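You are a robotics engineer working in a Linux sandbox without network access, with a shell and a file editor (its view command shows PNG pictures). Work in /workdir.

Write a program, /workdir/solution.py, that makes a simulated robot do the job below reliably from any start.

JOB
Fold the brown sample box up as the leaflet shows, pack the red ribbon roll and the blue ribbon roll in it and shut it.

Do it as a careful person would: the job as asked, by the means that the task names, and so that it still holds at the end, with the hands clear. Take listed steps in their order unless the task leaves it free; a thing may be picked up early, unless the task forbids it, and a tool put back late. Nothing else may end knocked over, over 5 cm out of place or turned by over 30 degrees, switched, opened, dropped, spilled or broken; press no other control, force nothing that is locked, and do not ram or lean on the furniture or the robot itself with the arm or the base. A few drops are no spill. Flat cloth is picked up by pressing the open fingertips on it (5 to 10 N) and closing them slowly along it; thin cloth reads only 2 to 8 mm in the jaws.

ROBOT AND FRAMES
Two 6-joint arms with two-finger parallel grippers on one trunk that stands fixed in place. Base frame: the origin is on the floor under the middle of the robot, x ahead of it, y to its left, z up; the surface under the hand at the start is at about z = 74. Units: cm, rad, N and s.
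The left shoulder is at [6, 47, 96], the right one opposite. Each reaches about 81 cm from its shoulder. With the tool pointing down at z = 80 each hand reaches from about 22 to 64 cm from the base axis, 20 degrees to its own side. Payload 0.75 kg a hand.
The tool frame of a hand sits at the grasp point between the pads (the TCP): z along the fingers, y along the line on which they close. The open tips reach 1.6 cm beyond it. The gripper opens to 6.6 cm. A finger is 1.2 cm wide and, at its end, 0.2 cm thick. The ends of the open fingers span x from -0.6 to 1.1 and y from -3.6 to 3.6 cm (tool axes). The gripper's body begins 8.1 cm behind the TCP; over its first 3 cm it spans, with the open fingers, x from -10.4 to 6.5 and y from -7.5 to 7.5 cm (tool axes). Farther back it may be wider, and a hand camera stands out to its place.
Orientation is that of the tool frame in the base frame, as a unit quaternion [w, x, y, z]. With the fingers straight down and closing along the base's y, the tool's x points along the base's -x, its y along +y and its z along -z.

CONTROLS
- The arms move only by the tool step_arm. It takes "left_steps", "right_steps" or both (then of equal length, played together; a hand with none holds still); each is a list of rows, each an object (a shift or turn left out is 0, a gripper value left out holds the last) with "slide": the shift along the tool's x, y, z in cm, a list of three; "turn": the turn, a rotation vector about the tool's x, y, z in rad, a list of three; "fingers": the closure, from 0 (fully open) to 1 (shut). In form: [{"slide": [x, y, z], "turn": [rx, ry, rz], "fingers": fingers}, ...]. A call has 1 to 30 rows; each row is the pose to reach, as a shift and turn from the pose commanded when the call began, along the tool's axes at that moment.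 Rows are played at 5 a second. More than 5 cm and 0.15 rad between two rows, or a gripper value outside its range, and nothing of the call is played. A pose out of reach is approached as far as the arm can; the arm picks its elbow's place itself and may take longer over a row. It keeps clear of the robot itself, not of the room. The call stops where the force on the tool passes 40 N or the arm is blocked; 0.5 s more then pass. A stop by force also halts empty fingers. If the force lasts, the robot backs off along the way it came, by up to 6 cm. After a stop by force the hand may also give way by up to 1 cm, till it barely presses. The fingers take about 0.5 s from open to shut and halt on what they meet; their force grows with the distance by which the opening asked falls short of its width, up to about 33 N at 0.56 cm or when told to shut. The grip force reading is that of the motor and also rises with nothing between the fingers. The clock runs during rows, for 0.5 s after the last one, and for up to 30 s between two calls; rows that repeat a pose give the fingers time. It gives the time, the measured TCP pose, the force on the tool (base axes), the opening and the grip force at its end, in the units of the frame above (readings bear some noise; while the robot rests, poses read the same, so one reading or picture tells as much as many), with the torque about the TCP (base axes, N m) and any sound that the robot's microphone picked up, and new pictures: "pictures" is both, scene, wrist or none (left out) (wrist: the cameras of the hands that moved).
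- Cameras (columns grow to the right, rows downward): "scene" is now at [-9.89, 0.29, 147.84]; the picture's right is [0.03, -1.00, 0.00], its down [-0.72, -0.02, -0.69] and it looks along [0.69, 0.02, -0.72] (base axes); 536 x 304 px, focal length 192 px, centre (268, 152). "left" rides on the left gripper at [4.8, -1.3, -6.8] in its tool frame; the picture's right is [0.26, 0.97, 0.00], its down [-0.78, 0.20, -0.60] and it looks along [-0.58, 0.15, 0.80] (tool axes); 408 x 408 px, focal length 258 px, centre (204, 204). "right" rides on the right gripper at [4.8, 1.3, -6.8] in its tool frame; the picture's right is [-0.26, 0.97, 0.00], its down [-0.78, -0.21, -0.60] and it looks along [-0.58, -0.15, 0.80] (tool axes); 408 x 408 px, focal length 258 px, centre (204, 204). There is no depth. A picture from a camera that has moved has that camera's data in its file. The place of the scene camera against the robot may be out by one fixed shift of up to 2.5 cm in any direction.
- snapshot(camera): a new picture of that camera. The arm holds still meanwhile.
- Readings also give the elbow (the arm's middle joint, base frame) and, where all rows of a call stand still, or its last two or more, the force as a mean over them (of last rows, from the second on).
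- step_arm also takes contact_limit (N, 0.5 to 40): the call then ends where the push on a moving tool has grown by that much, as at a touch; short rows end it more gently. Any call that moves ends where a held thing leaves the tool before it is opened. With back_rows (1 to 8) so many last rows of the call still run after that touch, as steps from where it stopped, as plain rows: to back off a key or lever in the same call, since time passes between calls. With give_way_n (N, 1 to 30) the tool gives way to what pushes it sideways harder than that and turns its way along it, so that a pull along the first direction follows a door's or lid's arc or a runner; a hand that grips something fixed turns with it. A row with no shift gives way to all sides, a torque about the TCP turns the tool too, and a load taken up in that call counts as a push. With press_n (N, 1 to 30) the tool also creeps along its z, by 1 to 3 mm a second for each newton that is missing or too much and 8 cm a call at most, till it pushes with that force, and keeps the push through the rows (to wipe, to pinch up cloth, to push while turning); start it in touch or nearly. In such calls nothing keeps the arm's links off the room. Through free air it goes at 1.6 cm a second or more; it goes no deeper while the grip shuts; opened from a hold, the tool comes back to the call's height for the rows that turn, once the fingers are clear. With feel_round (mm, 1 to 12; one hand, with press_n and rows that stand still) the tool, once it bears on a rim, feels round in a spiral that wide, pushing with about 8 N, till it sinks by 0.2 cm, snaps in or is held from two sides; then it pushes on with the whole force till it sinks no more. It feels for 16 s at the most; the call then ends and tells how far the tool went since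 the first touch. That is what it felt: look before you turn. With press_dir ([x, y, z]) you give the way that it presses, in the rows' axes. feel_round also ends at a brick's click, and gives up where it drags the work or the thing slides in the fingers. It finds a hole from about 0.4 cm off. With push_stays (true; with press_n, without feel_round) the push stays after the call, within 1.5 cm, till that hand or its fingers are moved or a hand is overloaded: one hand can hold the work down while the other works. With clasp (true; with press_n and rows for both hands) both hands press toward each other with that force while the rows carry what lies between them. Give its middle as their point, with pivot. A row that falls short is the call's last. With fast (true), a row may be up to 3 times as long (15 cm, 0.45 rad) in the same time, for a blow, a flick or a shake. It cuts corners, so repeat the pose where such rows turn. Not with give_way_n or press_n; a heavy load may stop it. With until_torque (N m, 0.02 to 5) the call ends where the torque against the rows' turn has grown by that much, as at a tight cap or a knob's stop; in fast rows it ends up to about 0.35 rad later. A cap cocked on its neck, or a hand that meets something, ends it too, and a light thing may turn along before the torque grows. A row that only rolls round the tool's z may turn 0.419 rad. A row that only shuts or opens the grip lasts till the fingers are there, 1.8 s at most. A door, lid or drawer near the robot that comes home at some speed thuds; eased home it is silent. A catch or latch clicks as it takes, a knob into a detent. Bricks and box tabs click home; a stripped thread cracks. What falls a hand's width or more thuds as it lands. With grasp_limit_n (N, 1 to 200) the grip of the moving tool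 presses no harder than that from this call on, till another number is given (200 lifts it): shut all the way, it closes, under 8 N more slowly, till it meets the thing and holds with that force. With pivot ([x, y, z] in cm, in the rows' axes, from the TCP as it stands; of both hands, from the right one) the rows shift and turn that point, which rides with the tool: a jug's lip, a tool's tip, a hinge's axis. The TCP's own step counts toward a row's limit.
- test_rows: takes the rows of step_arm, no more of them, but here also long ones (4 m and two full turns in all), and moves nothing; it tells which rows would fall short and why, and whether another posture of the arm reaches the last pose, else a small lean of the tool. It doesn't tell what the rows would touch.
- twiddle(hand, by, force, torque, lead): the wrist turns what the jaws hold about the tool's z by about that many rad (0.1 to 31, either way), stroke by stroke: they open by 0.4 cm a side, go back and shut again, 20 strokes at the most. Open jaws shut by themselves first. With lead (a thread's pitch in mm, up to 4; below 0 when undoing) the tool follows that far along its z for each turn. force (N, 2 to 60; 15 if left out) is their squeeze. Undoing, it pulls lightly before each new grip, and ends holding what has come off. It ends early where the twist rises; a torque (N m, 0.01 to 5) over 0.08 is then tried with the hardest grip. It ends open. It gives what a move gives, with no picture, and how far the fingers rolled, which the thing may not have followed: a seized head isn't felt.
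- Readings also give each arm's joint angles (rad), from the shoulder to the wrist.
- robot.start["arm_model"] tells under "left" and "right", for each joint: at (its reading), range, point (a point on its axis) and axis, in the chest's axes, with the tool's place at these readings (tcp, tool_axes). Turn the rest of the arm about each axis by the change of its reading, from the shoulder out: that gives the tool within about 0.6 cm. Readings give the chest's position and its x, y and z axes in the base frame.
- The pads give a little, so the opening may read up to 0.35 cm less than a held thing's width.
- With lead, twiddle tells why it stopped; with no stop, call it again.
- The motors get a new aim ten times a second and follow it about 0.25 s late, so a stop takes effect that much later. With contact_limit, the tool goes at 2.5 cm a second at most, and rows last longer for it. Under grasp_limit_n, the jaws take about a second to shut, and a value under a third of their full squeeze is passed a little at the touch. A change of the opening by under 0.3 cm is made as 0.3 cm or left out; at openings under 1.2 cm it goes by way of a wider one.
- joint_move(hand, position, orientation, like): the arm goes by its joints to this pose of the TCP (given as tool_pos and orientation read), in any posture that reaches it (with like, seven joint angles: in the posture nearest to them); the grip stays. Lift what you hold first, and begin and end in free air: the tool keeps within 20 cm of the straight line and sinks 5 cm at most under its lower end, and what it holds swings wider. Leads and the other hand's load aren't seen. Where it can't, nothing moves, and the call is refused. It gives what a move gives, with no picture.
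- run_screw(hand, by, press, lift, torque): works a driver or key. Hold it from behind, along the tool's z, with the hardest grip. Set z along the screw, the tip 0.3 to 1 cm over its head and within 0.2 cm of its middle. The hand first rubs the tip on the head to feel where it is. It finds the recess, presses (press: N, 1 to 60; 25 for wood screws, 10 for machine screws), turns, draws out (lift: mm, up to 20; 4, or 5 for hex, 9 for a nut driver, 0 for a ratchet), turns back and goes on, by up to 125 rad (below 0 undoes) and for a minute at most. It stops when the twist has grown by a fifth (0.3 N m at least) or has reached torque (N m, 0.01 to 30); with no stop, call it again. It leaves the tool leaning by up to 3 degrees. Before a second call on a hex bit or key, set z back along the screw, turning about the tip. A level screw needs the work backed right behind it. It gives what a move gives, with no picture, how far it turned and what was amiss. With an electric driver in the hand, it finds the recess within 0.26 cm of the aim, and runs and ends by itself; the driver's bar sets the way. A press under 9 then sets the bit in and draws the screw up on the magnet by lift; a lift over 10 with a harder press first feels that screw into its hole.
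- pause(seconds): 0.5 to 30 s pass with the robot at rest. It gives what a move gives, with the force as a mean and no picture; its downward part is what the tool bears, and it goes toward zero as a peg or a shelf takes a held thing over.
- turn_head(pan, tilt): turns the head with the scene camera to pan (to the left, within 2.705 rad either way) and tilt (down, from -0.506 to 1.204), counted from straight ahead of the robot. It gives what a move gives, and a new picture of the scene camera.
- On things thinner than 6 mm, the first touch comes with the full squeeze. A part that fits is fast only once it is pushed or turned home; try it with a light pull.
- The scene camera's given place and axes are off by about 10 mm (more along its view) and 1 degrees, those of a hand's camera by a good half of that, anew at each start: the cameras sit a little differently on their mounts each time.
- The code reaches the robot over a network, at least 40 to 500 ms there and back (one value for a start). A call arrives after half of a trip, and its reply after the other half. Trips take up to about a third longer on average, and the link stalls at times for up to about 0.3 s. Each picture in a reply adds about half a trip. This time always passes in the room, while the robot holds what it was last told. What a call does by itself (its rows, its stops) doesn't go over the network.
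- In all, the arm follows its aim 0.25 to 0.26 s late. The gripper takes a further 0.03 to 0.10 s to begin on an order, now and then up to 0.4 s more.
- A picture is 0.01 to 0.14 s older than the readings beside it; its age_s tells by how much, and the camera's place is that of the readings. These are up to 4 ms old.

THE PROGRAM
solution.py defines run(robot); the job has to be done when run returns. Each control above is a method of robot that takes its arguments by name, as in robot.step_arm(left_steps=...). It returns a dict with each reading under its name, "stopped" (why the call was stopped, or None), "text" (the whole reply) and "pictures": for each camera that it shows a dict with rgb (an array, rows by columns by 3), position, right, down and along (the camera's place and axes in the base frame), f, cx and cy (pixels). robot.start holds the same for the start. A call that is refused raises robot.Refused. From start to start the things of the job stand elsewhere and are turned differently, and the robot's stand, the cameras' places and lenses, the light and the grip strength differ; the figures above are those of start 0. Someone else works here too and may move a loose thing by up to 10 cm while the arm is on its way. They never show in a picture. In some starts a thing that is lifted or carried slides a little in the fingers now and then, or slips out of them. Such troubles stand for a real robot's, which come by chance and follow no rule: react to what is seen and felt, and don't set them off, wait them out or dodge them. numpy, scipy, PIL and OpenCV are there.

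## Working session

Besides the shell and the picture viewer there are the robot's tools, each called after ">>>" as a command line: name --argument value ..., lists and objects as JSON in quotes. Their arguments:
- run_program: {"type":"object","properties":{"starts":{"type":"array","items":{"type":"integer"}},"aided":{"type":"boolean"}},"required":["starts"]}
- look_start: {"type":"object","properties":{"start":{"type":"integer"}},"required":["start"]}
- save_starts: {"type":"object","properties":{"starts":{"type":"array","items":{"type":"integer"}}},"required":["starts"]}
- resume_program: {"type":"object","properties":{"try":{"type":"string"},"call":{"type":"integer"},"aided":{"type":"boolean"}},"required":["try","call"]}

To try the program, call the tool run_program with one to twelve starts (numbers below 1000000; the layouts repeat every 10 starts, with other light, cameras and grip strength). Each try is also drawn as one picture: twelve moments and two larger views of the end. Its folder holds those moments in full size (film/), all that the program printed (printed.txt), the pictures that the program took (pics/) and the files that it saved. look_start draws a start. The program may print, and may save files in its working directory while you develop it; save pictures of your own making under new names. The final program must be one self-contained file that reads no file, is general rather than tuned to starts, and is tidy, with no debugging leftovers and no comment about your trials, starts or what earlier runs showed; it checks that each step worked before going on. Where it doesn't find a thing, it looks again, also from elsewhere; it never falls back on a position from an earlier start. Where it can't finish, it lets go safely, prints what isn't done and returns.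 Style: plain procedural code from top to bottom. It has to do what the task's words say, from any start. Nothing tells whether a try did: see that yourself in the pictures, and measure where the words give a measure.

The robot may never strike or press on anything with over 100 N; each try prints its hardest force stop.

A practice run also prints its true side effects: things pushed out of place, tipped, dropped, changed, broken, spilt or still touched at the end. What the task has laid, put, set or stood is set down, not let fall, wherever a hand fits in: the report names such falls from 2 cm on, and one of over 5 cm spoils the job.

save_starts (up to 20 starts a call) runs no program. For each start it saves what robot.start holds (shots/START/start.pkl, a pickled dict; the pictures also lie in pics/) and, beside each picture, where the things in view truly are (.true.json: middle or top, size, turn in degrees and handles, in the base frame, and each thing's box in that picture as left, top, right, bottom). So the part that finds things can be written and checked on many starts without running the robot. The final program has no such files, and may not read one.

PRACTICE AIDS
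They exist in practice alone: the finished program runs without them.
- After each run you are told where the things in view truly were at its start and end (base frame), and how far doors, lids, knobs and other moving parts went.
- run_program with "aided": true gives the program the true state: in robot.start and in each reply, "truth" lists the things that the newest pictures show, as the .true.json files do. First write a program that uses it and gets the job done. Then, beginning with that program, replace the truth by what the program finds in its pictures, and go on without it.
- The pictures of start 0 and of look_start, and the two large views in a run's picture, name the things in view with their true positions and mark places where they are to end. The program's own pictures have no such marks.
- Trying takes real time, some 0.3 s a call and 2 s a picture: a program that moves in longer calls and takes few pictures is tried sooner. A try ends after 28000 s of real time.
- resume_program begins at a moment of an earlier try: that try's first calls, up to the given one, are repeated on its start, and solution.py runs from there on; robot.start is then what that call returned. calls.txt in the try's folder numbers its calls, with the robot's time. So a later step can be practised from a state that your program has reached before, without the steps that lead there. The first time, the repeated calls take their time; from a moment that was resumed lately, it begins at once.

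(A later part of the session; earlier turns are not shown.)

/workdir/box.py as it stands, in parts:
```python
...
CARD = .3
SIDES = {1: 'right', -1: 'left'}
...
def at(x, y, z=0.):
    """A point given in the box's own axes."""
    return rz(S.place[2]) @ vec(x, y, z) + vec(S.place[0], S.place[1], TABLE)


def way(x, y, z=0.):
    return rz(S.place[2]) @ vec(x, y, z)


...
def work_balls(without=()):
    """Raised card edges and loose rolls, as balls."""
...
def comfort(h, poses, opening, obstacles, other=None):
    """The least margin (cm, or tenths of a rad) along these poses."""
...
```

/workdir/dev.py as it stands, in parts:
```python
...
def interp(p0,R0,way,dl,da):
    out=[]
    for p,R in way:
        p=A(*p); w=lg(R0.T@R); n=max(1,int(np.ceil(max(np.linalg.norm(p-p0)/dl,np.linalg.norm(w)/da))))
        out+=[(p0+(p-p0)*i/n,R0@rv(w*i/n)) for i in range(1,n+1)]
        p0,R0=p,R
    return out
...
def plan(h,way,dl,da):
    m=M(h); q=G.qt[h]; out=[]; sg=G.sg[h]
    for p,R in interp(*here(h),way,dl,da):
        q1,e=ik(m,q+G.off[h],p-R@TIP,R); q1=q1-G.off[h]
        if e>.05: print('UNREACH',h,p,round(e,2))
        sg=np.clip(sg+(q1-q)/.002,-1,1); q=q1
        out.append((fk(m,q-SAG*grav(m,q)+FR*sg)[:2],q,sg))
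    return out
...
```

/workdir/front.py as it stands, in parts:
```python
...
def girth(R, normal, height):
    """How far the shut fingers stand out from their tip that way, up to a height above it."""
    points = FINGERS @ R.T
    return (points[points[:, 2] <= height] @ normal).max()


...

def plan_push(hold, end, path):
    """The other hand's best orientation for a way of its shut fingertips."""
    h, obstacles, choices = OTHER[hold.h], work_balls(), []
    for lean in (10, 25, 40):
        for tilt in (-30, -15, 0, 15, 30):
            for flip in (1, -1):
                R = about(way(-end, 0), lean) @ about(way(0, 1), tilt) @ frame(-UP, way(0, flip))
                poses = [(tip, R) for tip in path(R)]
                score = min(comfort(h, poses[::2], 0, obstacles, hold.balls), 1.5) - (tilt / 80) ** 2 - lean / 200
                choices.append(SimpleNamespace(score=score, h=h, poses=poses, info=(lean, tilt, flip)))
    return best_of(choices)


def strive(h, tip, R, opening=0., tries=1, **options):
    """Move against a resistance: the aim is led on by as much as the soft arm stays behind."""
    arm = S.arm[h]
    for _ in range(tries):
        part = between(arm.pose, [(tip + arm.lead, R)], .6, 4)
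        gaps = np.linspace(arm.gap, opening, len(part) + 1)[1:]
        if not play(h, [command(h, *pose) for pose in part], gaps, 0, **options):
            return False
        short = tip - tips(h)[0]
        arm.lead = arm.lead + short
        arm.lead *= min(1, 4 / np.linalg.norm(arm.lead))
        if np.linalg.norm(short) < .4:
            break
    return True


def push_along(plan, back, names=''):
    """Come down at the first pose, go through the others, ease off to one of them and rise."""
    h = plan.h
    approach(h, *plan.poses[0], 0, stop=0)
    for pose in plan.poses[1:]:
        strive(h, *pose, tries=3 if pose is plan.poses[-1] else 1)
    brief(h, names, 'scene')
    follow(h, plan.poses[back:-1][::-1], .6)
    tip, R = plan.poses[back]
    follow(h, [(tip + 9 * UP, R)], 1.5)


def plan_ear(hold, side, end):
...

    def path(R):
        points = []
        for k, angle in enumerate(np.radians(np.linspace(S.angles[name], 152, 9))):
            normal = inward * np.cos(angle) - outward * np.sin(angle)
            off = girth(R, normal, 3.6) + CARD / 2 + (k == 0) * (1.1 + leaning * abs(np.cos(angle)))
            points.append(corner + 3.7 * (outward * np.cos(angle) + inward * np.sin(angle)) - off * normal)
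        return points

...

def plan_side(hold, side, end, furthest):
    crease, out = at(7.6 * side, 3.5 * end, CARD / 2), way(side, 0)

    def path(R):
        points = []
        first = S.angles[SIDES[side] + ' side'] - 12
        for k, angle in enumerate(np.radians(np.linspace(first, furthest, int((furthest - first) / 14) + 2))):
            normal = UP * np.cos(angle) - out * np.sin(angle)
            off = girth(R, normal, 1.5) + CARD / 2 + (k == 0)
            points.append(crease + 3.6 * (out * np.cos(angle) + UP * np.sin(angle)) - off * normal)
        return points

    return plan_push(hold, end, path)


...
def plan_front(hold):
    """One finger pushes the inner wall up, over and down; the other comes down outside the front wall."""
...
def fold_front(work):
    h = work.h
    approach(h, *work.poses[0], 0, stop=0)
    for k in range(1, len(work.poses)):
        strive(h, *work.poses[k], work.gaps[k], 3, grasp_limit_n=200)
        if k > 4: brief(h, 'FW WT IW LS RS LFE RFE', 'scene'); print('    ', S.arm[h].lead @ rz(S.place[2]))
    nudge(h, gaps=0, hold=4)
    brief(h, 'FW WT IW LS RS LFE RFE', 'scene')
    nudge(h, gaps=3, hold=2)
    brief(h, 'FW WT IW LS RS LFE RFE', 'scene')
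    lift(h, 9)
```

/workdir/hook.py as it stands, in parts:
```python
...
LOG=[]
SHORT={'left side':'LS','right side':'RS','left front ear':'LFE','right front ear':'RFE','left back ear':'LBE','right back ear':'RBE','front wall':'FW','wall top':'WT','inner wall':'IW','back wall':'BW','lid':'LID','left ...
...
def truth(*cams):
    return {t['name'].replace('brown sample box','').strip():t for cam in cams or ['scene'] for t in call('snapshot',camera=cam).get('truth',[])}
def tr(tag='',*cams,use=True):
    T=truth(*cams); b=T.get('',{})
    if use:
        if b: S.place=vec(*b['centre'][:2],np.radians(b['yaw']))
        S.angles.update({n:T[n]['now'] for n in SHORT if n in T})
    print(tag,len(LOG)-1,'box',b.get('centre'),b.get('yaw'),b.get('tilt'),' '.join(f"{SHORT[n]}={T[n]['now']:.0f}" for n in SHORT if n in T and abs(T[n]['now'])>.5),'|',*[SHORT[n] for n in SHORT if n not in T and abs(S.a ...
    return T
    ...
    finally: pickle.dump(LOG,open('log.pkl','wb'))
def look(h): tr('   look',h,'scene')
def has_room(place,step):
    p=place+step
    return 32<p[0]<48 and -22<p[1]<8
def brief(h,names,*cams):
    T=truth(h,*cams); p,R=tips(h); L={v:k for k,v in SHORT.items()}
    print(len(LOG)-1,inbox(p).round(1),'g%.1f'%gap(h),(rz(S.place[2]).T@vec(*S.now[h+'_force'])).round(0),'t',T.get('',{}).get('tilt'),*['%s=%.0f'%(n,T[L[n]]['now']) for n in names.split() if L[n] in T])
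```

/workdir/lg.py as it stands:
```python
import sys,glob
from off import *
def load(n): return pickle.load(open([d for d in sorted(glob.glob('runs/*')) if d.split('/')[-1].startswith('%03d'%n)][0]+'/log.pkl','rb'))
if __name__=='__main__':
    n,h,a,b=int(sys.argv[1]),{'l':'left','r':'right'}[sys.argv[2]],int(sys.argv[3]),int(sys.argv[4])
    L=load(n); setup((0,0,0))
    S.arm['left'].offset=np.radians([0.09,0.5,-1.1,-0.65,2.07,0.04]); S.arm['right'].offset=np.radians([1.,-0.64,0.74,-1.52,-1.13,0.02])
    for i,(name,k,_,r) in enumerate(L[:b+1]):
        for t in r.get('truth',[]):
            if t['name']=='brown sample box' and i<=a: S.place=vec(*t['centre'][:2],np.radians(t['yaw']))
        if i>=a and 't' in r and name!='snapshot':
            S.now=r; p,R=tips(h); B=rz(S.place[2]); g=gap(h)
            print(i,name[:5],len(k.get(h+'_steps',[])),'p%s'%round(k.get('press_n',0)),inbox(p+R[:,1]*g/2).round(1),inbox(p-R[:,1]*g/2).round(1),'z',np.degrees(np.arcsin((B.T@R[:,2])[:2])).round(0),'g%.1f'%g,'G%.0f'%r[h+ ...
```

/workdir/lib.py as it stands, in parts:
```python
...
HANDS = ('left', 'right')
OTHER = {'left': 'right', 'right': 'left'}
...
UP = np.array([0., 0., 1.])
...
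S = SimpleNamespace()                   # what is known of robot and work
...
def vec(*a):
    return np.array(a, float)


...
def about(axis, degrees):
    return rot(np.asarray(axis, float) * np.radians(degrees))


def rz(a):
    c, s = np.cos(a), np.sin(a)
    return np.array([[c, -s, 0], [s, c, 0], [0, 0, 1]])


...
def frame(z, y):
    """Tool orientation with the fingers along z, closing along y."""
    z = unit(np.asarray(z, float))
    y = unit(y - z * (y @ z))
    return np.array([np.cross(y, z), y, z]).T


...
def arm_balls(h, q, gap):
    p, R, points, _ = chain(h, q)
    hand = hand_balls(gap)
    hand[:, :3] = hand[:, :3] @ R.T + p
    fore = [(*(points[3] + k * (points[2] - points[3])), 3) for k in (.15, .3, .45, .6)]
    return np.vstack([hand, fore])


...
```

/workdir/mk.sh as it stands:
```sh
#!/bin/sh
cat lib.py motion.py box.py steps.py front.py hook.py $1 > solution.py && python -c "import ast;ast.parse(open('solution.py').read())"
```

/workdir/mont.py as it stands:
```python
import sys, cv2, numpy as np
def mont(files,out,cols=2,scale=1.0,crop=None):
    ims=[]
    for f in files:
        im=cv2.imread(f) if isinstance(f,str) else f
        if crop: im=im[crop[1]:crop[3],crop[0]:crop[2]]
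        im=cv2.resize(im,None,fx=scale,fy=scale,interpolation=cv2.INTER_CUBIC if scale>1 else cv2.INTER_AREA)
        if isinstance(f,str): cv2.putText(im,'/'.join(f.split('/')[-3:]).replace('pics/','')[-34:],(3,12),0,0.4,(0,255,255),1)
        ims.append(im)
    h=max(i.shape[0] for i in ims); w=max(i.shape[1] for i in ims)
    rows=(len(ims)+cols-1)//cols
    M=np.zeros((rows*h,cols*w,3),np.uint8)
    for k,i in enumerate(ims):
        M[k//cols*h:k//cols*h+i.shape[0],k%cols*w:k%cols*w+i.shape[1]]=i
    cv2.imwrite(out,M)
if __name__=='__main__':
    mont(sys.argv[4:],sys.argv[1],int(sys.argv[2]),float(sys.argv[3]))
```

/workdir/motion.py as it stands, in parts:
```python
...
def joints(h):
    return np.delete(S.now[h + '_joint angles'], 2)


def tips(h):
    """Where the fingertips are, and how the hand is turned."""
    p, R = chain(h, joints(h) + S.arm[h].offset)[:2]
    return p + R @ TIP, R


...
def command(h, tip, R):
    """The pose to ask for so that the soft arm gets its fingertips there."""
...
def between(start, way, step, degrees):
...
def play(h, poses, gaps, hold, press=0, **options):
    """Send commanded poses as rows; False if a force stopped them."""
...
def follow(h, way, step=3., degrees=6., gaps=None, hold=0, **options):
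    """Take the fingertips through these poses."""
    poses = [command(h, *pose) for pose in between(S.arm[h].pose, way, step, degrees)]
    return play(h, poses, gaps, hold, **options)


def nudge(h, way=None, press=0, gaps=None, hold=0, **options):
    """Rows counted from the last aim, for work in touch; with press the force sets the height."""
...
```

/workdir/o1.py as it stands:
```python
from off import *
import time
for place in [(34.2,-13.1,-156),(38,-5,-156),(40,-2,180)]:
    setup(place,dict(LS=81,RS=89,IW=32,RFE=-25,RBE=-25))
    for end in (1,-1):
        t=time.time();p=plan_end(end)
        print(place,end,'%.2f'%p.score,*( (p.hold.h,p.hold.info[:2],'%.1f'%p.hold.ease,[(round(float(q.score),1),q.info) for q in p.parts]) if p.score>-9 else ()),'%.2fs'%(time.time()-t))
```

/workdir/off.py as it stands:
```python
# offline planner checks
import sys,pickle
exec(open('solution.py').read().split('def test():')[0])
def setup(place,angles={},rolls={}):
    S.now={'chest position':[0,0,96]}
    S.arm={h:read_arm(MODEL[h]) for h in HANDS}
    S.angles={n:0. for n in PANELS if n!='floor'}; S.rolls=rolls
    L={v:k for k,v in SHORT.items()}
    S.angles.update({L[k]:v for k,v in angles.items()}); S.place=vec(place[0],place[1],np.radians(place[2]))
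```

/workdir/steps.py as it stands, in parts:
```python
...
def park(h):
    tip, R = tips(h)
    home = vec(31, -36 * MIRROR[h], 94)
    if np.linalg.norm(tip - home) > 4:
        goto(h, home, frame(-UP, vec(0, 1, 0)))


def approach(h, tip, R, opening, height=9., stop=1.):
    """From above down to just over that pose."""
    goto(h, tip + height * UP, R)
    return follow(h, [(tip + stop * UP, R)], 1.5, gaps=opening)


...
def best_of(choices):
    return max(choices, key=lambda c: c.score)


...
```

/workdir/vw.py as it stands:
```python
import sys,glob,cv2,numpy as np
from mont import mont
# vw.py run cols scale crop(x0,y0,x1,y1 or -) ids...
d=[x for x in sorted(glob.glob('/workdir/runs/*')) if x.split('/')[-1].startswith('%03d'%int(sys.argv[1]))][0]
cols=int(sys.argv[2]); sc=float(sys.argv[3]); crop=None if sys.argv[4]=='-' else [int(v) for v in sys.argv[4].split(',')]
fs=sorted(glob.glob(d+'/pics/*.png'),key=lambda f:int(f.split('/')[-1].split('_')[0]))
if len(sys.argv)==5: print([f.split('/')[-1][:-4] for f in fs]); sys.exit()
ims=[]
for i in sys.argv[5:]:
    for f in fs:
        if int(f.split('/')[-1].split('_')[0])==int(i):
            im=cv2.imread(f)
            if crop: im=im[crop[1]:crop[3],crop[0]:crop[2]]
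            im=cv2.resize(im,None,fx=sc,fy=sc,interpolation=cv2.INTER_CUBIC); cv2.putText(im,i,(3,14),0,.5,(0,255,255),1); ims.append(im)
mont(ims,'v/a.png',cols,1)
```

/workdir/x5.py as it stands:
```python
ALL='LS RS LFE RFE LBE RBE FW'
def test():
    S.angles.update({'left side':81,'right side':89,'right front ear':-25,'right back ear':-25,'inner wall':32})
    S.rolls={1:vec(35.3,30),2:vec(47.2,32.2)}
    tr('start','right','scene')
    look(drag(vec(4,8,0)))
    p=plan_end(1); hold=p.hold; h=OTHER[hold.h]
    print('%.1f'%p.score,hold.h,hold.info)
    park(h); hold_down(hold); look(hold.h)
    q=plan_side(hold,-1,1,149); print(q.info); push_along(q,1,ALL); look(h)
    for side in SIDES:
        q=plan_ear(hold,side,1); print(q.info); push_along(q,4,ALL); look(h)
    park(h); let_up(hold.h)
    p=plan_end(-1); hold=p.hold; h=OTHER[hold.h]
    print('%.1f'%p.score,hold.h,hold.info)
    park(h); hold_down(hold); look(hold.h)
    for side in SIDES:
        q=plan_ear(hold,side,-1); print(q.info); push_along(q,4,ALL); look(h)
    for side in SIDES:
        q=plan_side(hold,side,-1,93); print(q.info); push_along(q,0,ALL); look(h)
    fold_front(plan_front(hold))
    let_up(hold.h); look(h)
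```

```bash
cd /workdir && head -8 runs/039_start1/printed.txt; python lg.py 39 r 23 34; echo;  python lg.py 39 r 39 53; echo; python lg.py 39 r 57 68
```

```text
start 2 box [34.2, -13.1, 74.2] -156.0 0 LS=81 RS=89 RBE=-25 IW=32 | RFE
drag [4. 8. 0.] right 1.5
   look 13 box [37.0, -5.4, 74.1] -157.0 0 LS=81 RS=88 RFE=-25 RBE=-25 IW=32 |
1.4 left (32, -40, np.float64(-2.8))
   look 22 box [37.4, -6.5, 74.1] -157.0 0 LS=81 RS=88 RFE=-25 LBE=1 RBE=-25 IW=32 |
(10, 0, 1)
34 [-5.2  3.6  2.9] g0.0 [-17.  -1.  10.] t 0 LS=137 RS=88 LFE=-21 RFE=-25 LBE=-5 RBE=-25 FW=0
   look 38 box [37.0, -7.1, 74.1] -161.0 0 LS=82 RS=88 LFE=-9 RFE=-25 LBE=-1 RBE=-25 IW=32 |
23 joint 0 p0 [-11.    3.5  11.6] [-11.    3.5  11.6] z [  0. -10.] g0.0 G22 F [17.  5. -1.] 
24 step_ 6 p0 [-11.1   3.5   2.5] [-11.1   3.5   2.5] z [  0. -10.] g0.0 G22 F [-1. -0.  3.] 
25 step_ 4 p0 [-9.2  3.6  3.2] [-9.2  3.6  3.2] z [  0. -10.] g0.0 G22 F [-15.  -4.  -3.] 
26 step_ 3 p0 [-8.2  3.5  4. ] [-8.2  3.5  4. ] z [ -0. -10.] g0.0 G22 F [-15.  -4.  -4.] 
27 step_ 2 p0 [-7.3  3.5  3.9] [-7.3  3.5  3.9] z [ -0. -10.] g0.0 G22 F [-15.  -3.  -4.] 
28 step_ 2 p0 [-6.5  3.6  4.2] [-6.5  3.6  4.2] z [ -1. -10.] g0.0 G22 F [-15.  -2.  -1.] 
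29 step_ 3 p0 [-6.1  3.6  3.7] [-6.1  3.6  3.7] z [ -2. -11.] g0.0 G22 F [-13.  -3.   2.] 
30 step_ 4 p0 [-5.5  3.7  3.3] [-5.5  3.7  3.3] z [ -3. -11.] g0.0 G22 F [-16.  -2.   4.] 
31 step_ 2 p0 [-5.2  3.6  3.1] [-5.2  3.6  3.1] z [ -4. -11.] g0.0 G22 F [-16.  -2.   7.] 
32 step_ 2 p0 [-5.1  3.5  2.9] [-5.1  3.5  2.9] z [ -5. -12.] g0.0 G22 F [-17.  -1.  10.] 

39 joint 0 p0 [12.3  9.7 10.3] [12.3  9.7 10.3] z [ -0. -10.] g0.0 G21 F [-7. -2. -1.] 
40 step_ 6 p0 [12.5  9.8  1.1] [12.5  9.8  1.1] z [  0. -10.] g0.0 G22 F [-1. -1.  3.] 
41 step_ 6 p0 [ 9.4 11.5  1.2] [ 9.4 11.5  1.2] z [  1. -10.] g0.0 G22 F [7. 1. 2.] 
42 step_ 3 p0 [ 8.1 11.7  1.2] [ 8.1 11.7  1.2] z [  1. -10.] g0.0 G21 F [8. 2. 3.] 
43 step_ 3 p0 [ 6.6 11.9  1.3] [ 6.6 11.9  1.3] z [  1. -10.] g0.0 G22 F [13.  4.  4.] 
44 step_ 4 p0 [ 4.9 11.2  1.3] [ 4.9 11.2  1.3] z [ 1. -9.] g0.0 G22 F [14.  5.  5.] 
45 step_ 4 p0 [4.1 9.8 1.3] [4.1 9.8 1.3] z [ 2. -9.] g0.0 G22 F [17. 11.  9.] 
46 step_ 4 p0 [3.3 9.6 1.3] [3.3 9.6 1.3] z [ 2. -9.] g0.0 G22 F [21. 17. 11.] 
47 step_ 6 p0 [2.5 9.4 1.2] [2.5 9.4 1.2] z [ 1. -8.] g0.0 G22 F [20. 28. 15.] 
48 step_ 6 p0 [5.8 1.6 1.4] [5.8 1.6 1.4] z [ 1. -9.] g0.0 G22 F [-2.  1. -4.] 
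49 step_ 7 p0 [4.4 4.7 1.6] [4.4 4.7 1.6] z [  0. -10.] g0.0 G22 F [-6. -4. -3.] 
50 step_ 2 p0 [4.7 5.2 1.3] [4.7 5.2 1.3] z [  0. -10.] g0.0 G22 F [-7. -4. -4.] 
53 step_ 12 p0 [ 5.  10.7  1.2] [ 5.  10.7  1.2] z [ -0. -10.] g0.0 G22 F [-6. -3. -4.] 

57 joint 0 p0 [-11.6  11.6  10.3] [-11.6  11.6  10.3] z [-15. -10.] g0.0 G22 F [15. -1.  0.] 
58 step_ 6 p0 [-11.6  11.6   1. ] [-11.6  11.6   1. ] z [-15. -10.] g0.0 G22 F [ 6. -1.  3.] 
59 step_ 6 p0 [-8.6 11.9  1.4] [-8.6 11.9  1.4] z [-15. -10.] g0.0 G22 F [-14.   0.  -3.] 
60 step_ 3 p0 [-7.2 12.5  1.3] [-7.2 12.5  1.3] z [-15. -10.] g0.0 G22 F [-13.   0.  -3.] 
61 step_ 3 p0 [-5.5 11.6  1.1] [-5.5 11.6  1.1] z [-15. -10.] g0.0 G22 F [-12.   1.  -3.] 
62 step_ 3 p0 [-4.4 10.4  1.3] [-4.4 10.4  1.3] z [-15. -10.] g0.0 G22 F [-11.   1.  -4.] 
63 step_ 4 p0 [-3.9  8.8  1.3] [-3.9  8.8  1.3] z [-15.  -9.] g0.0 G22 F [-10.   1.  -4.] 
64 step_ 3 p0 [-3.6  7.5  1.2] [-3.6  7.5  1.2] z [-15.  -9.] g0.0 G22 F [-4.  1. -3.] 
65 step_ 3 p0 [-4.3  6.   1.5] [-4.3  6.   1.5] z [-15.  -9.] g0.0 G22 F [10.  1.  2.] 
66 step_ 3 p0 [-5.   4.7  1.2] [-5.   4.7  1.2] z [-15.  -9.] g0.0 G22 F [11.  3.  3.] 
```

```bash
cd /workdir && python lg.py 39 l 143 160; echo; python lg.py 37 l 19 30; python vw.py 39 3 1 - | tail -c 600
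```

```text
143 joint 0 p0 [  0.1 -20.5   9.7] [  0.1 -20.5   9.7] z [20. 41.] g0.0 G18 F [-3.  4. -5.] 
144 step_ 6 p0 [ -0.2 -20.5   0.6] [ -0.2 -20.5   0.6] z [20. 42.] g0.0 G18 F [ 3. -4.  4.] 
145 step_ 6 p0 [ -0.1 -17.6   0.7] [ -0.1 -17.6   0.7] z [20. 41.] g0.0 G18 F [ 3. -8.  4.] 
146 step_ 1 p0 [ -0.2 -17.4   1. ] [ -0.2 -17.4   1. ] z [20. 41.] g0.0 G18 F [ 0. -6. -2.] 
147 step_ 5 p0 [ -0.1 -15.6   2.3] [ -0.1 -15.6   2.3] z [20. 41.] g0.0 G18 F [  2. -15.  -0.] 
148 step_ 2 p0 [ -0.1 -15.1   2.6] [ -0.1 -15.1   2.6] z [20. 41.] g0.0 G18 F [  2. -16.   0.] 
149 step_ 4 p0 [ -0.7 -14.4   3. ] [ -0.7 -14.4   3. ] z [19. 40.] g0.0 G18 F [ -1. -21.  -4.] 
150 step_ 3 p0 [ -0.6 -14.    3.1] [ -0.6 -14.    3.1] z [19. 39.] g0.0 G18 F [ -1. -22.  -9.] 
151 step_ 3 p0 [  1.6 -10.9   6.4] [  1.6 -10.9   6.4] z [20. 41.] g0.0 G18 F [ 0. -1. -6.] 
152 step_ 6 p0 [  0.5 -14.1   2.6] [  0.5 -11.6   5.1] z [20. 41.] g3.5 G0 F [0. 2. 2.] 
153 step_ 1 p0 [ -0.2 -14.    2.7] [ -0.2 -11.5   5.2] z [20. 41.] g3.5 G0 F [ 4. -5.  3.] 
154 step_ 3 p0 [ -0.2 -13.8   1.7] [-0.2 -9.2  6.2] z [20. 41.] g6.5 G0 F [ 4. -6.  3.] 
157 step_ 5 p0 [  0.1 -11.6   3.2] [ 0.1 -6.8  7.5] z [20. 39.] g6.5 G0 F [ 3. -6.  3.] 
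160 step_ 3 p0 [ -0.  -10.5   3.2] [ 0.  -5.2  7. ] z [20. 33.] g6.5 G0 F [ 4. -8.  1.] 

19 joint 0 p0 [  0.1 -22.8   7.2] [  0.1 -18.1  11.8] z [20. 41.] g6.6 G0 F [-1.  0.  3.] 
20 step_ 6 p0 [ -0.  -20.3   0.7] [ -0.  -20.3   0.7] z [20. 42.] g0.0 G23 F [ 3. -4.  4.] 
21 step_ 6 p0 [ -0.2 -17.7   0.6] [ -0.2 -17.7   0.6] z [20. 41.] g0.0 G23 F [  5. -12.   7.] 
22 step_ 2 p0 [ -0.3 -17.2   1.2] [ -0.3 -17.2   1.2] z [20. 41.] g0.0 G24 F [  1. -10.   0.] 
23 step_ 5 p0 [  0.2 -14.4   2.7] [  0.2 -14.4   2.7] z [19. 41.] g0.0 G23 F [ 0. -7.  1.] 
24 step_ 4 p0 [  0.1 -13.7   3.5] [  0.1 -13.7   3.5] z [20. 40.] g0.0 G23 F [ 1. -9. -3.] 
25 step_ 2 p0 [ -0.  -13.1   4.1] [ -0.  -13.1   4.1] z [20. 41.] g0.0 G24 F [ 0. -7. -3.] 
26 step_ 1 p0 [  0.1 -13.5   3. ] [  0.1 -11.    5.4] z [20. 41.] g3.5 G0 F [ 2. -8.  5.] 
27 step_ 2 p0 [ -0.1 -13.1   1.9] [-0.  -8.5  6.5] z [20. 42.] g6.5 G0 F [ 3. -7.  6.] 
30 step_ 4 p0 [ -0.1 -11.5   2.5] [-0.1 -6.6  6.8] z [20. 39.] g6.5 G0 F [ 4. -9.  3.] 
right', '415_scene', '418_right', '419_scene', '430_right', '431_scene', '434_right', '435_scene', '447_right', '448_scene', '461_left', '462_scene', '465_left', '466_scene', '477_left', '478_scene', '481_left', '482_scene', '489_left', '490_scene', '493_left', '494_scene', '500_left', '501_scene', '504_left', '505_scene', '518_left', '519_scene', '521_left', '522_scene', '524_left', '525_scene', '527_left', '528_scene', '530_left', '531_scene', '533_left', '534_scene', '536_left', '537_scene', '539_left', '540_scene', '542_left', '543_scene', '545_left', '546_scene', '552_left', '553_scene']
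```

```bash
cd /workdir
python - <<'E'
s=open('front.py').read()
a=s.index('def plan_push('); b=s.index('def plan_side(')
s=s[:a]+'''def plan_push(hold, end, path):
    """The other hand's best orientation for a way of its shut fingertips."""
    h, obstacles, choices = OTHER[hold.h], work_balls(), []
    for lean in (10, 25, 40):
        for tilt in (-30, -15, 0, 15, 30):
            for flip in (1, -1):
                poses = path(lambda t: about(way(-end, 0), lean) @ about(way(0, 1), t) @ frame(-UP, way(0, flip)), tilt)
                score = min(comfort(h, poses[::2], 0, obstacles, hold.balls), 1.5) - (tilt / 80) ** 2 - lean / 200
                choices.append(SimpleNamespace(score=score, h=h, poses=poses, info=(lean, tilt, flip)))
    return best_of(choices)


def strive(h, tip, R, opening=0., tries=1, most=4., **options):
    """Move against a resistance: the aim is led on by as much as the soft arm stays behind.
    Returns how far short the fingertips end."""
    arm = S.arm[h]
    for _ in range(tries):
        part = between(arm.pose, [(tip + arm.lead, R)], .6, 4)
        gaps = np.linspace(arm.gap, opening, len(part) + 1)[1:]
        if not play(h, [command(h, *pose) for pose in part], gaps, 0, **options):
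            return np.inf
        short = tip - tips(h)[0]
        arm.lead = arm.lead + short
        arm.lead *= min(1, most / np.linalg.norm(arm.lead))
        if np.linalg.norm(short) < .4:
            break
    return np.linalg.norm(short)


def push_along(plan, back, most, names=''):
    """Come down at the first pose, go through the others, ease off to one of them and rise."""
    h = plan.h
    approach(h, *plan.poses[0], 0, stop=0)
    for k, pose in enumerate(plan.poses[1:], 1):
        if strive(h, *pose, tries=3 if pose is plan.poses[-1] else 1, most=most) > 1.8:
            print('blocked', k)
            break
    brief(h, names, 'scene')
    way_back = plan.poses[back:k][::-1] if k > back else plan.poses[:k][::-1]
    tip, R = way_back[-1]
    follow(h, way_back, .6)
    follow(h, [(tip + 9 * UP, R)], 1.5)


def plan_ear(hold, side, end):
    """The hand leans outwards at first: pushed high up, the side would tip in and ground the ear."""
    name = SIDES[side] + (' back ear' if end > 0 else ' front ear')
    corner, inward, outward = at(7.6 * side, 7.85 * end, 1.2), way(-side, 0), way(0, end)
    leaning = 5 * max(np.cos(np.radians(S.angles[SIDES[side] + ' side'])), 0)

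    def path(turned, tilt):
        poses = []
        for k, angle in enumerate(np.radians(np.linspace(S.angles[name], 156, 9))):
            R = turned(np.interp(angle, (.5, 1.5), (side * max(side * tilt, 12), tilt)))
            normal = inward * np.cos(angle) - outward * np.sin(angle)
            off = girth(R, normal, 3.6) + CARD / 2 + (k == 0) * (1.2 + leaning * abs(np.cos(angle)))
            poses.append((corner + 3.7 * (outward * np.cos(angle) + inward * np.sin(angle)) - off * normal, R))
        return poses

    return plan_push(hold, end, path)


'''+s[b:]
s=s.replace('''    def path(R):
        points = []
        first =''','''    def path(turned, tilt):
        R, poses = turned(tilt), []
        first =''').replace('''            points.append(crease + 3.6 * (out * np.cos(angle) + UP * np.sin(angle)) - off * normal)
        return points''','''            poses.append((crease + 3.6 * (out * np.cos(angle) + UP * np.sin(angle)) - off * normal, R))
        return poses''')
s=s.replace("work.gaps[k], 3, grasp_limit_n=200)","work.gaps[k], 3, grasp_limit_n=200)")
open('front.py','w').write(s)
s=open('x5.py').read()
s=s.replace("push_along(q,1,ALL)","push_along(q,1,4,ALL)").replace("push_along(q,4,ALL)","push_along(q,4,2,ALL)").replace("push_along(q,0,ALL)","push_along(q,0,2,ALL)")
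s=s.replace("    fold_front(plan_front(hold))","    if min(S.angles['left front ear'],S.angles['right front ear'])<60: return\n    fold_front(plan_front(hold))")
open('x5.py','w').write(s)
s=open('hook.py').read()
s=s.replace("def look(h): tr('   look',h,'scene')","""def look(h):
    old=dict(S.angles); T=truth(h,'scene'); b=T.get('',{})
    if b: S.place=vec(*b['centre'][:2],np.radians(b['yaw']))
    S.angles.update({n:T[n]['now'] for n in SHORT if n in T})
    print('  look',len(LOG)-1,S.place[:2].round(1),round(np.degrees(S.place[2])),*[f"{SHORT[n]}={S.angles[n]:.0f}" for n in SHORT if abs(S.angles[n]-old[n])>1.2])""")
open('hook.py','w').write(s)
E
./mk.sh x5.py; python o1.py
```

```text
(34.2, -13.1, -156) 1 1.38 left (32, 0) 1.5 [(1.4, (25, 0, -1)), (1.4, (10, 0, -1)), (1.4, (10, 0, -1)), (1.4, (10, 0, -1))] 0.23s
(34.2, -13.1, -156) -1 -0.35 right (32, 40) 1.5 [(-0.3, (40, 0, -1)), (1.4, (10, 0, -1)), (1.2, (25, -30, 1)), (1.4, (25, 0, 1)), (0.4, (-20, -1))] 0.24s
(38, -5, -156) 1 -9.00 0.39s
(38, -5, -156) -1 -0.37 right (32, 40) 1.5 [(-0.4, (10, 0, 1)), (1.4, (10, 0, 1)), (1.4, (10, 0, 1)), (1.4, (10, 0, 1)), (1.5, (-10, -1))] 0.34s
(40, -2, 180) 1 1.38 left (32, -40) 1.5 [(1.4, (10, 0, -1)), (1.4, (10, 0, 1)), (1.4, (10, 0, 1)), (1.4, (25, 0, 1))] 0.23s
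(40, -2, 180) -1 1.38 right (32, 40) 1.5 [(1.4, (10, 0, -1)), (1.4, (25, 0, -1)), (1.4, (10, 0, 1)), (1.4, (10, 15, 1)), (1.5, (0, -1))] 0.24s
```

>>> resume_program --try "038_start1" --call 312 --aided true

```text
start 1: the program crashed; ended at 625 s after 52 calls; force stops 0; side effects: wj box is still touched; picture: runs/040_start1/film.png
truly, at the start (base frame, cm): brown sample box middle [45.9, 3.9, 74.1], turned -178.0 degrees; ribbon roll middle [35.3, 30.0, 74.9], turned -91.0 degrees; brown sample box inside top [45.9, 3.8, 74.3], turned -178.0 degrees; ribbon roll middle [47.2, 32.2, 74.9], turned -73.0 degrees; brown sample box right front ear middle [35.4, 14.3, 74.1], turned to -0.0 degrees (shut 90.0, open 0.0); brown sample box inner wall middle [45.3, 20.1, 74.1], turned to 0.0 degrees (shut 90.0, open 0.0); brown sample box wall top middle [45.4, 17.3, 74.1], turned to -0.0 degrees (shut 90.0, open 0.0); brown sample box front wall middle [45.5, 14.6, 74.1], turned to -0.0 degrees (shut 90.0, open 0.0); brown sample box lid flap middle [47.2, -26.4, 74.1], turned to 0.0 degrees (shut 90.0, open 0.0); brown sample box right side middle [35.8, 3.5, 74.1], turned to -0.0 degrees (shut 90.0, open 0.0); brown sample box left front ear middle [55.6, 15.1, 74.1], turned to -0.0 degrees (shut 90.0, open 0.0); loom cam middle [45.8, -99.5, 74.6], turned 25.0 degrees
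truly, at the end (base frame, cm): brown sample box middle [39.2, -7.4, 74.1], turned -159.0 degrees; ribbon roll middle [35.3, 30.0, 74.9], turned -91.0 degrees; brown sample box inside top [39.3, -7.5, 74.3], turned -159.0 degrees; ribbon roll middle [47.2, 32.2, 74.9], turned -73.0 degrees; brown sample box front wall middle [35.5, 2.6, 74.2], turned to 0.1 degrees (shut 90.0, open 0.0); brown sample box wall top middle [34.5, 5.2, 74.2], turned to -0.5 degrees (shut 90.0, open 0.0); brown sample box right back ear middle [37.0, -16.9, 77.1], turned to 83.6 degrees (shut 90.0, open 0.0); brown sample box left side middle [46.6, -4.6, 76.6], turned to 83.7 degrees (shut 90.0, open 0.0); brown sample box right side middle [31.6, -10.2, 76.6], turned to 79.2 degrees (shut 90.0, open 0.0); brown sample box inner wall middle [33.6, 7.4, 75.4], turned to 31.7 degrees (shut 90.0, open 0.0); brown sample box right front ear middle [26.8, -0.8, 76.3], turned to -24.9 degrees (shut 90.0, open 0.0); brown sample box back wall middle [42.9, -17.3, 74.1], turned to 0.0 degrees (shut 90.0, open 0.0); brown sample box left back ear middle [50.7, -14.3, 76.5], turned to -7.6 degrees (shut 90.0, open 0.0); brown sample box lid middle [46.5, -26.8, 74.2], turned to -0.1 degrees (shut 90.0, open 0.0); brown sample box right lid wing middle [38.1, -30.3, 74.2], turned to 0.2 degrees (shut 90.0, open 0.0); brown sample box left lid wing middle [55.1, -23.9, 74.2], turned to 0.1 degrees (shut 90.0, open 0.0)
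truly, parts that move: brown sample box right front ear turns from 90 (shut) to 0 (open) degrees: -0 at the start, -25.1 to -0 on the way, -24.9 at the end; brown sample box inner wall turns from 90 (shut) to 0 (open) degrees: 0 at the start, 0 to 31.7 on the way, 31.7 at the end; brown sample box wall top turns from 90 (shut) to 0 (open) degrees: -0 at the start, -0.5 to -0 on the way, -0.5 at the end; brown sample box front wall turns from 90 (shut) to 0 (open) degrees: -0 at the start, -0.1 to 0.2 on the way, 0.1 at the end; brown sample box lid flap turns from 90 (shut) to 0 (open) degrees: 0 at the start, 0 to 0 on the way, 0 at the end; brown sample box right side turns from 90 (shut) to 0 (open) degrees: -0 at the start, -0 to 88.8 on the way, 79.2 at the end; brown sample box left front ear turns from 90 (shut) to 0 (open) degrees: -0 at the start, -0 to 0.5 on the way, 0.5 at the end; brown sample box left side turns from 90 (shut) to 0 (open) degrees: 81 at the start, 80.7 to 143.8 on the way, 83.7 at the end
start 2 box [34.2, -13.1, 74.2] -156.0 0 LS=81 RS=89 RBE=-25 IW=32 | RFE
drag [4. 8. 0.] right 1.5
  look 11 [38.6 -5.9] -158
-1.3 left (32, -40, np.float64(-3.2))
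  look 20 [39.2 -7. ] -158
(10, 15, -1)
32 [-5.1  3.4  2.9] g0.0 [-13.  -1.   9.] t 0 LS=144 RS=88 RFE=-25 LBE=-20 RBE=-25 FW=0
  look 36 [39.1 -7.3] -159 LS=84 LBE=-8
(25, 0, 1)
48 [5.1 4.9 1.1] g0.0 [-7. -1. -4.] t 0 LS=84 RS=79 RFE=-25 LBE=-8 RBE=157 FW=0
  look 52 [39.2 -7.4] -159 RS=79 RBE=84
(25, 0, 1)
Traceback (most recent call last):
  File "solution.py", line 785, in run
    try: test()
         ~~~~^^
  File "solution.py", line 809, in test
    q=plan_ear(hold,side,1); print(q.info); push_along(q,4,2,ALL); look(h)
                                            ~~~~~~~~~~^^^^^^^^^^^
  File "solution.py", line 659, in push_along
    approach(h, *plan.poses[0], 0, stop=0)
    ~~~~~~~~^^^^^^^^^^^^^^^^^^^^^^^^^^^^^^
  File "solution.py", line 409, in approach
    goto(h, tip + height * UP, R)
    ~~~~^^^^^^^^^^^^^^^^^^^^^^^^^
  File "solution.py", line 206, in goto
    arm.sent = p, turned = command(h, tip, R)
                           ~~~~~~~^^^^^^^^^^^
  File "solution.py", line 196, in command
    raise GiveUp('a place is out of reach of the %s arm' % h)
<run_path>.GiveUp: a place is out of reach of the right arm
```

```bash
cd /workdir && cat > top2.py <<'E'
import pickle,sys,json,cv2,numpy as np
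ims=[]
for n in map(int,sys.argv[1:]):
    st=pickle.load(open(f'shots/{n}/start.pkl','rb')); p=st['pictures']['scene']
    s=4; x,y=np.meshgrid(np.arange(90,0,-1/s),np.arange(50,-70,-1/s),indexing='ij')
    X=np.stack([x,y,0*x+74],-1); R=np.array([p['right'],p['down'],p['along']]).T
    c=(X-p['position'])@R; u=(p['cx']+p['f']*c[...,0]/c[...,2]-.5).astype('f4'); v=(p['cy']+p['f']*c[...,1]/c[...,2]-.5).astype('f4')
    im=cv2.remap(np.ascontiguousarray(p['rgb'][...,::-1]),u,v,cv2.INTER_CUBIC)
    for a in range(0,91,10):
        for b in range(-70,51,10): cv2.circle(im,((50-b)*s,(90-a)*s),1,(0,0,255) if a%50 and b%50 else (255,0,0),-1)
    cv2.putText(im,str(n),(5,15),0,.6,(0,255,255),2); ims.append(im)
cv2.imwrite('v/a.png',np.vstack([np.hstack(ims[i:i+2]) for i in range(0,len(ims),2)]))
E
python top2.py 0 6 10 16
```

```text
(no output)
```

View /workdir/v/a.png

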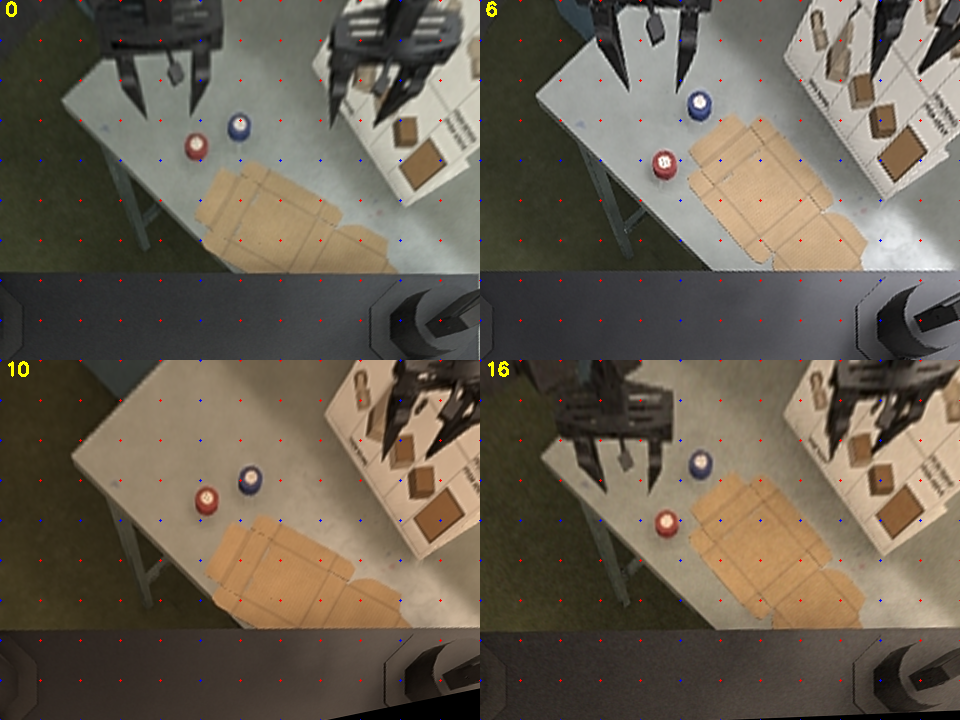

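```bash
cd /workdir
cat >> steps.py <<'E'


# ---------------------------------------------------------------- sliding the box by a standing side

def plan_carry(goal):
    start, obstacles, choices = S.place.copy(), work_balls(), []
    turn = (goal[2] - start[2] + np.pi) % (2 * np.pi) - np.pi
    for h in HANDS:
        for side in SIDES:
            for y in (-3, 3):
                for lean in (-30, -15, 0, 15, 30):
                    for flip in (1, -1):
                        tip, R = at(7.9 * side, y, 2.3), about(way(1, 0), lean) @ frame(-UP, way(flip, 0))
                        poses = [(rz(k * turn) @ (tip - at(0, 0)) + at(0, 0) + k * (goal - start) * (1, 1, 0),
                                  rz(k * turn) @ R) for k in np.linspace(0, 1, 4)]
                        score = min(comfort(h, poses[:1], 4, obstacles), comfort(h, poses, 4, obstacles[-1:]), 1.5)
                        choices.append(SimpleNamespace(score=score - (lean / 60) ** 2, h=h, poses=poses))
    return best_of(choices)


def carry(goal):
    plan = plan_carry(goal)
    h = plan.h
    print('carry', h, '%.1f' % plan.score)
    park(OTHER[h])
    approach(h, *plan.poses[0], 4, stop=0)
    nudge(h, gaps=0, hold=4, grasp_limit_n=20)
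    follow(h, plan.poses[1:], .8, 3, hold=1)
    nudge(h, gaps=3, hold=2)
    S.place = goal.copy()
    follow(h, [(plan.poses[-1][0] + 9 * UP, plan.poses[-1][1])], 1.5)
    return h
E
sed -i 's/look(drag(vec(4,8,0)))/look(carry(vec(38,-2,np.pi)))/' x5.py && ./mk.sh x5.py
```

```text
(no output)
```

>>> resume_program --try "038_start1" --call 312 --aided true

```text
start 1: the program crashed; ended at 625 s after 49 calls; force stops 0; side effects: wj box is still touched; picture: runs/041_start1/film.png
truly, at the start (base frame, cm): brown sample box middle [45.9, 3.9, 74.1], turned -178.0 degrees; ribbon roll middle [35.3, 30.0, 74.9], turned -91.0 degrees; brown sample box inside top [45.9, 3.8, 74.3], turned -178.0 degrees; ribbon roll middle [47.2, 32.2, 74.9], turned -73.0 degrees; brown sample box right front ear middle [35.4, 14.3, 74.1], turned to -0.0 degrees (shut 90.0, open 0.0); brown sample box inner wall middle [45.3, 20.1, 74.1], turned to 0.0 degrees (shut 90.0, open 0.0); brown sample box wall top middle [45.4, 17.3, 74.1], turned to -0.0 degrees (shut 90.0, open 0.0); brown sample box front wall middle [45.5, 14.6, 74.1], turned to -0.0 degrees (shut 90.0, open 0.0); brown sample box lid flap middle [47.2, -26.4, 74.1], turned to 0.0 degrees (shut 90.0, open 0.0); brown sample box right side middle [35.8, 3.5, 74.1], turned to -0.0 degrees (shut 90.0, open 0.0); brown sample box left front ear middle [55.6, 15.1, 74.1], turned to -0.0 degrees (shut 90.0, open 0.0); loom cam middle [45.8, -99.5, 74.6], turned 25.0 degrees
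truly, at the end (base frame, cm): brown sample box middle [41.5, -2.2, 74.1], turned -166.0 degrees; ribbon roll middle [35.3, 30.0, 74.9], turned -91.0 degrees; brown sample box inside top [41.6, -2.4, 74.3], turned -166.0 degrees; ribbon roll middle [47.2, 32.2, 74.9], turned -73.0 degrees; brown sample box front wall middle [38.9, 8.1, 74.2], turned to 1.1 degrees (shut 90.0, open 0.0); brown sample box wall top middle [38.3, 10.8, 74.2], turned to -0.5 degrees (shut 90.0, open 0.0); brown sample box left side middle [49.2, -0.3, 76.6], turned to 84.4 degrees (shut 90.0, open 0.0); brown sample box left front ear middle [47.0, 10.2, 76.5], turned to -8.5 degrees (shut 90.0, open 0.0); brown sample box right back ear middle [36.8, -14.3, 76.6], turned to 2.5 degrees (shut 90.0, open 0.0); brown sample box right side middle [34.1, -4.1, 76.6], turned to 89.1 degrees (shut 90.0, open 0.0); brown sample box inner wall middle [37.7, 13.1, 75.5], turned to 31.7 degrees (shut 90.0, open 0.0); brown sample box right front ear middle [30.3, 5.8, 76.6], turned to -25.0 degrees (shut 90.0, open 0.0); brown sample box back wall middle [44.1, -12.5, 74.1], turned to 0.0 degrees (shut 90.0, open 0.0); brown sample box right lid wing middle [37.9, -24.8, 74.2], turned to 0.2 degrees (shut 90.0, open 0.0); brown sample box left back ear middle [52.2, -10.4, 76.5], turned to -8.5 degrees (shut 90.0, open 0.0); brown sample box lid middle [46.6, -22.3, 74.1], turned to -0.0 degrees (shut 90.0, open 0.0)
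truly, parts that move: brown sample box right front ear turns from 90 (shut) to 0 (open) degrees: -0 at the start, -25.1 to -0 on the way, -25 at the end; brown sample box inner wall turns from 90 (shut) to 0 (open) degrees: 0 at the start, 0 to 31.7 on the way, 31.7 at the end; brown sample box wall top turns from 90 (shut) to 0 (open) degrees: -0 at the start, -0.5 to -0 on the way, -0.5 at the end; brown sample box front wall turns from 90 (shut) to 0 (open) degrees: -0 at the start, -0.1 to 1.4 on the way, 1.1 at the end; brown sample box lid flap turns from 90 (shut) to 0 (open) degrees: 0 at the start, 0 to 0 on the way, 0 at the end; brown sample box right side turns from 90 (shut) to 0 (open) degrees: -0 at the start, -0 to 114.8 on the way, 89.1 at the end; brown sample box left front ear turns from 90 (shut) to 0 (open) degrees: -0 at the start, -23.2 to 0.5 on the way, -8.5 at the end; brown sample box left side turns from 90 (shut) to 0 (open) degrees: 81 at the start, 80.9 to 144.9 on the way, 84.4 at the end
start 2 box [34.2, -13.1, 74.2] -156.0 0 LS=81 RS=89 RBE=-25 IW=32 | RFE
carry right 1.5
  look 10 [37.9 -2.1] -179
-0.3 left (32, -40, np.float64(-3.5))
  look 19 [38.5 -3.1] -180
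(10, 0, 1)
31 [-5.4  3.7  2.9] g0.0 [-9.  1. 12.] t 0 LS=145 RS=88 LFE=-23 RFE=-25 LBE=-23 RBE=-25 FW=0
  look 35 [38.5 -3.2] -180 LS=84 LFE=-9 LBE=-9
(10, 0, -1)
blocked 6
45 [2.7 9.3 1.3] g0.0 [17. 27. 15.] t 1 LS=84 RS=115 LFE=-9 RFE=-25 LBE=-8 RBE=12 FW=1
  look 49 [41.5 -2.2] -166 RBE=2
(10, 0, 1)
Traceback (most recent call last):
  File "solution.py", line 817, in run
    try: test()
         ~~~~^^
  File "solution.py", line 841, in test
    q=plan_ear(hold,side,1); print(q.info); push_along(q,4,2,ALL); look(h)
                                            ~~~~~~~~~~^^^^^^^^^^^
  File "solution.py", line 691, in push_along
    approach(h, *plan.poses[0], 0, stop=0)
    ~~~~~~~~^^^^^^^^^^^^^^^^^^^^^^^^^^^^^^
  File "solution.py", line 409, in approach
    goto(h, tip + height * UP, R)
    ~~~~^^^^^^^^^^^^^^^^^^^^^^^^^
  File "solution.py", line 206, in goto
    arm.sent = p, turned = command(h, tip, R)
                           ~~~~~~~^^^^^^^^^^^
  File "solution.py", line 196, in command
    raise GiveUp('a place is out of reach of the %s arm' % h)
<run_path>.GiveUp: a place is out of reach of the right arm
```

```bash
cd /workdir && cat > x6.py <<'E'
def test():
    S.angles.update({'left side':84,'right side':89,'right front ear':-25,'right back ear':-25,'inner wall':32})
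    tr('start','right','scene')
    hold=SimpleNamespace(h='left',balls=arm_balls('left',joints('left'),0))
    q=plan_ear(hold,1,1); h='right'; print(q.info)
    approach(h,*q.poses[0],0,stop=0)
    for k,pose in enumerate(between(q.poses[0],q.poses[1:4],.55,9)):
        strive(h,*pose,most=1)
        brief(h,'RS RBE BW','scene')
    print(np.degrees(np.arcsin(tips(h)[1][:,2]@rz(S.place[2]))))
E
./mk.sh x6.py
```

```text
(no output)
```

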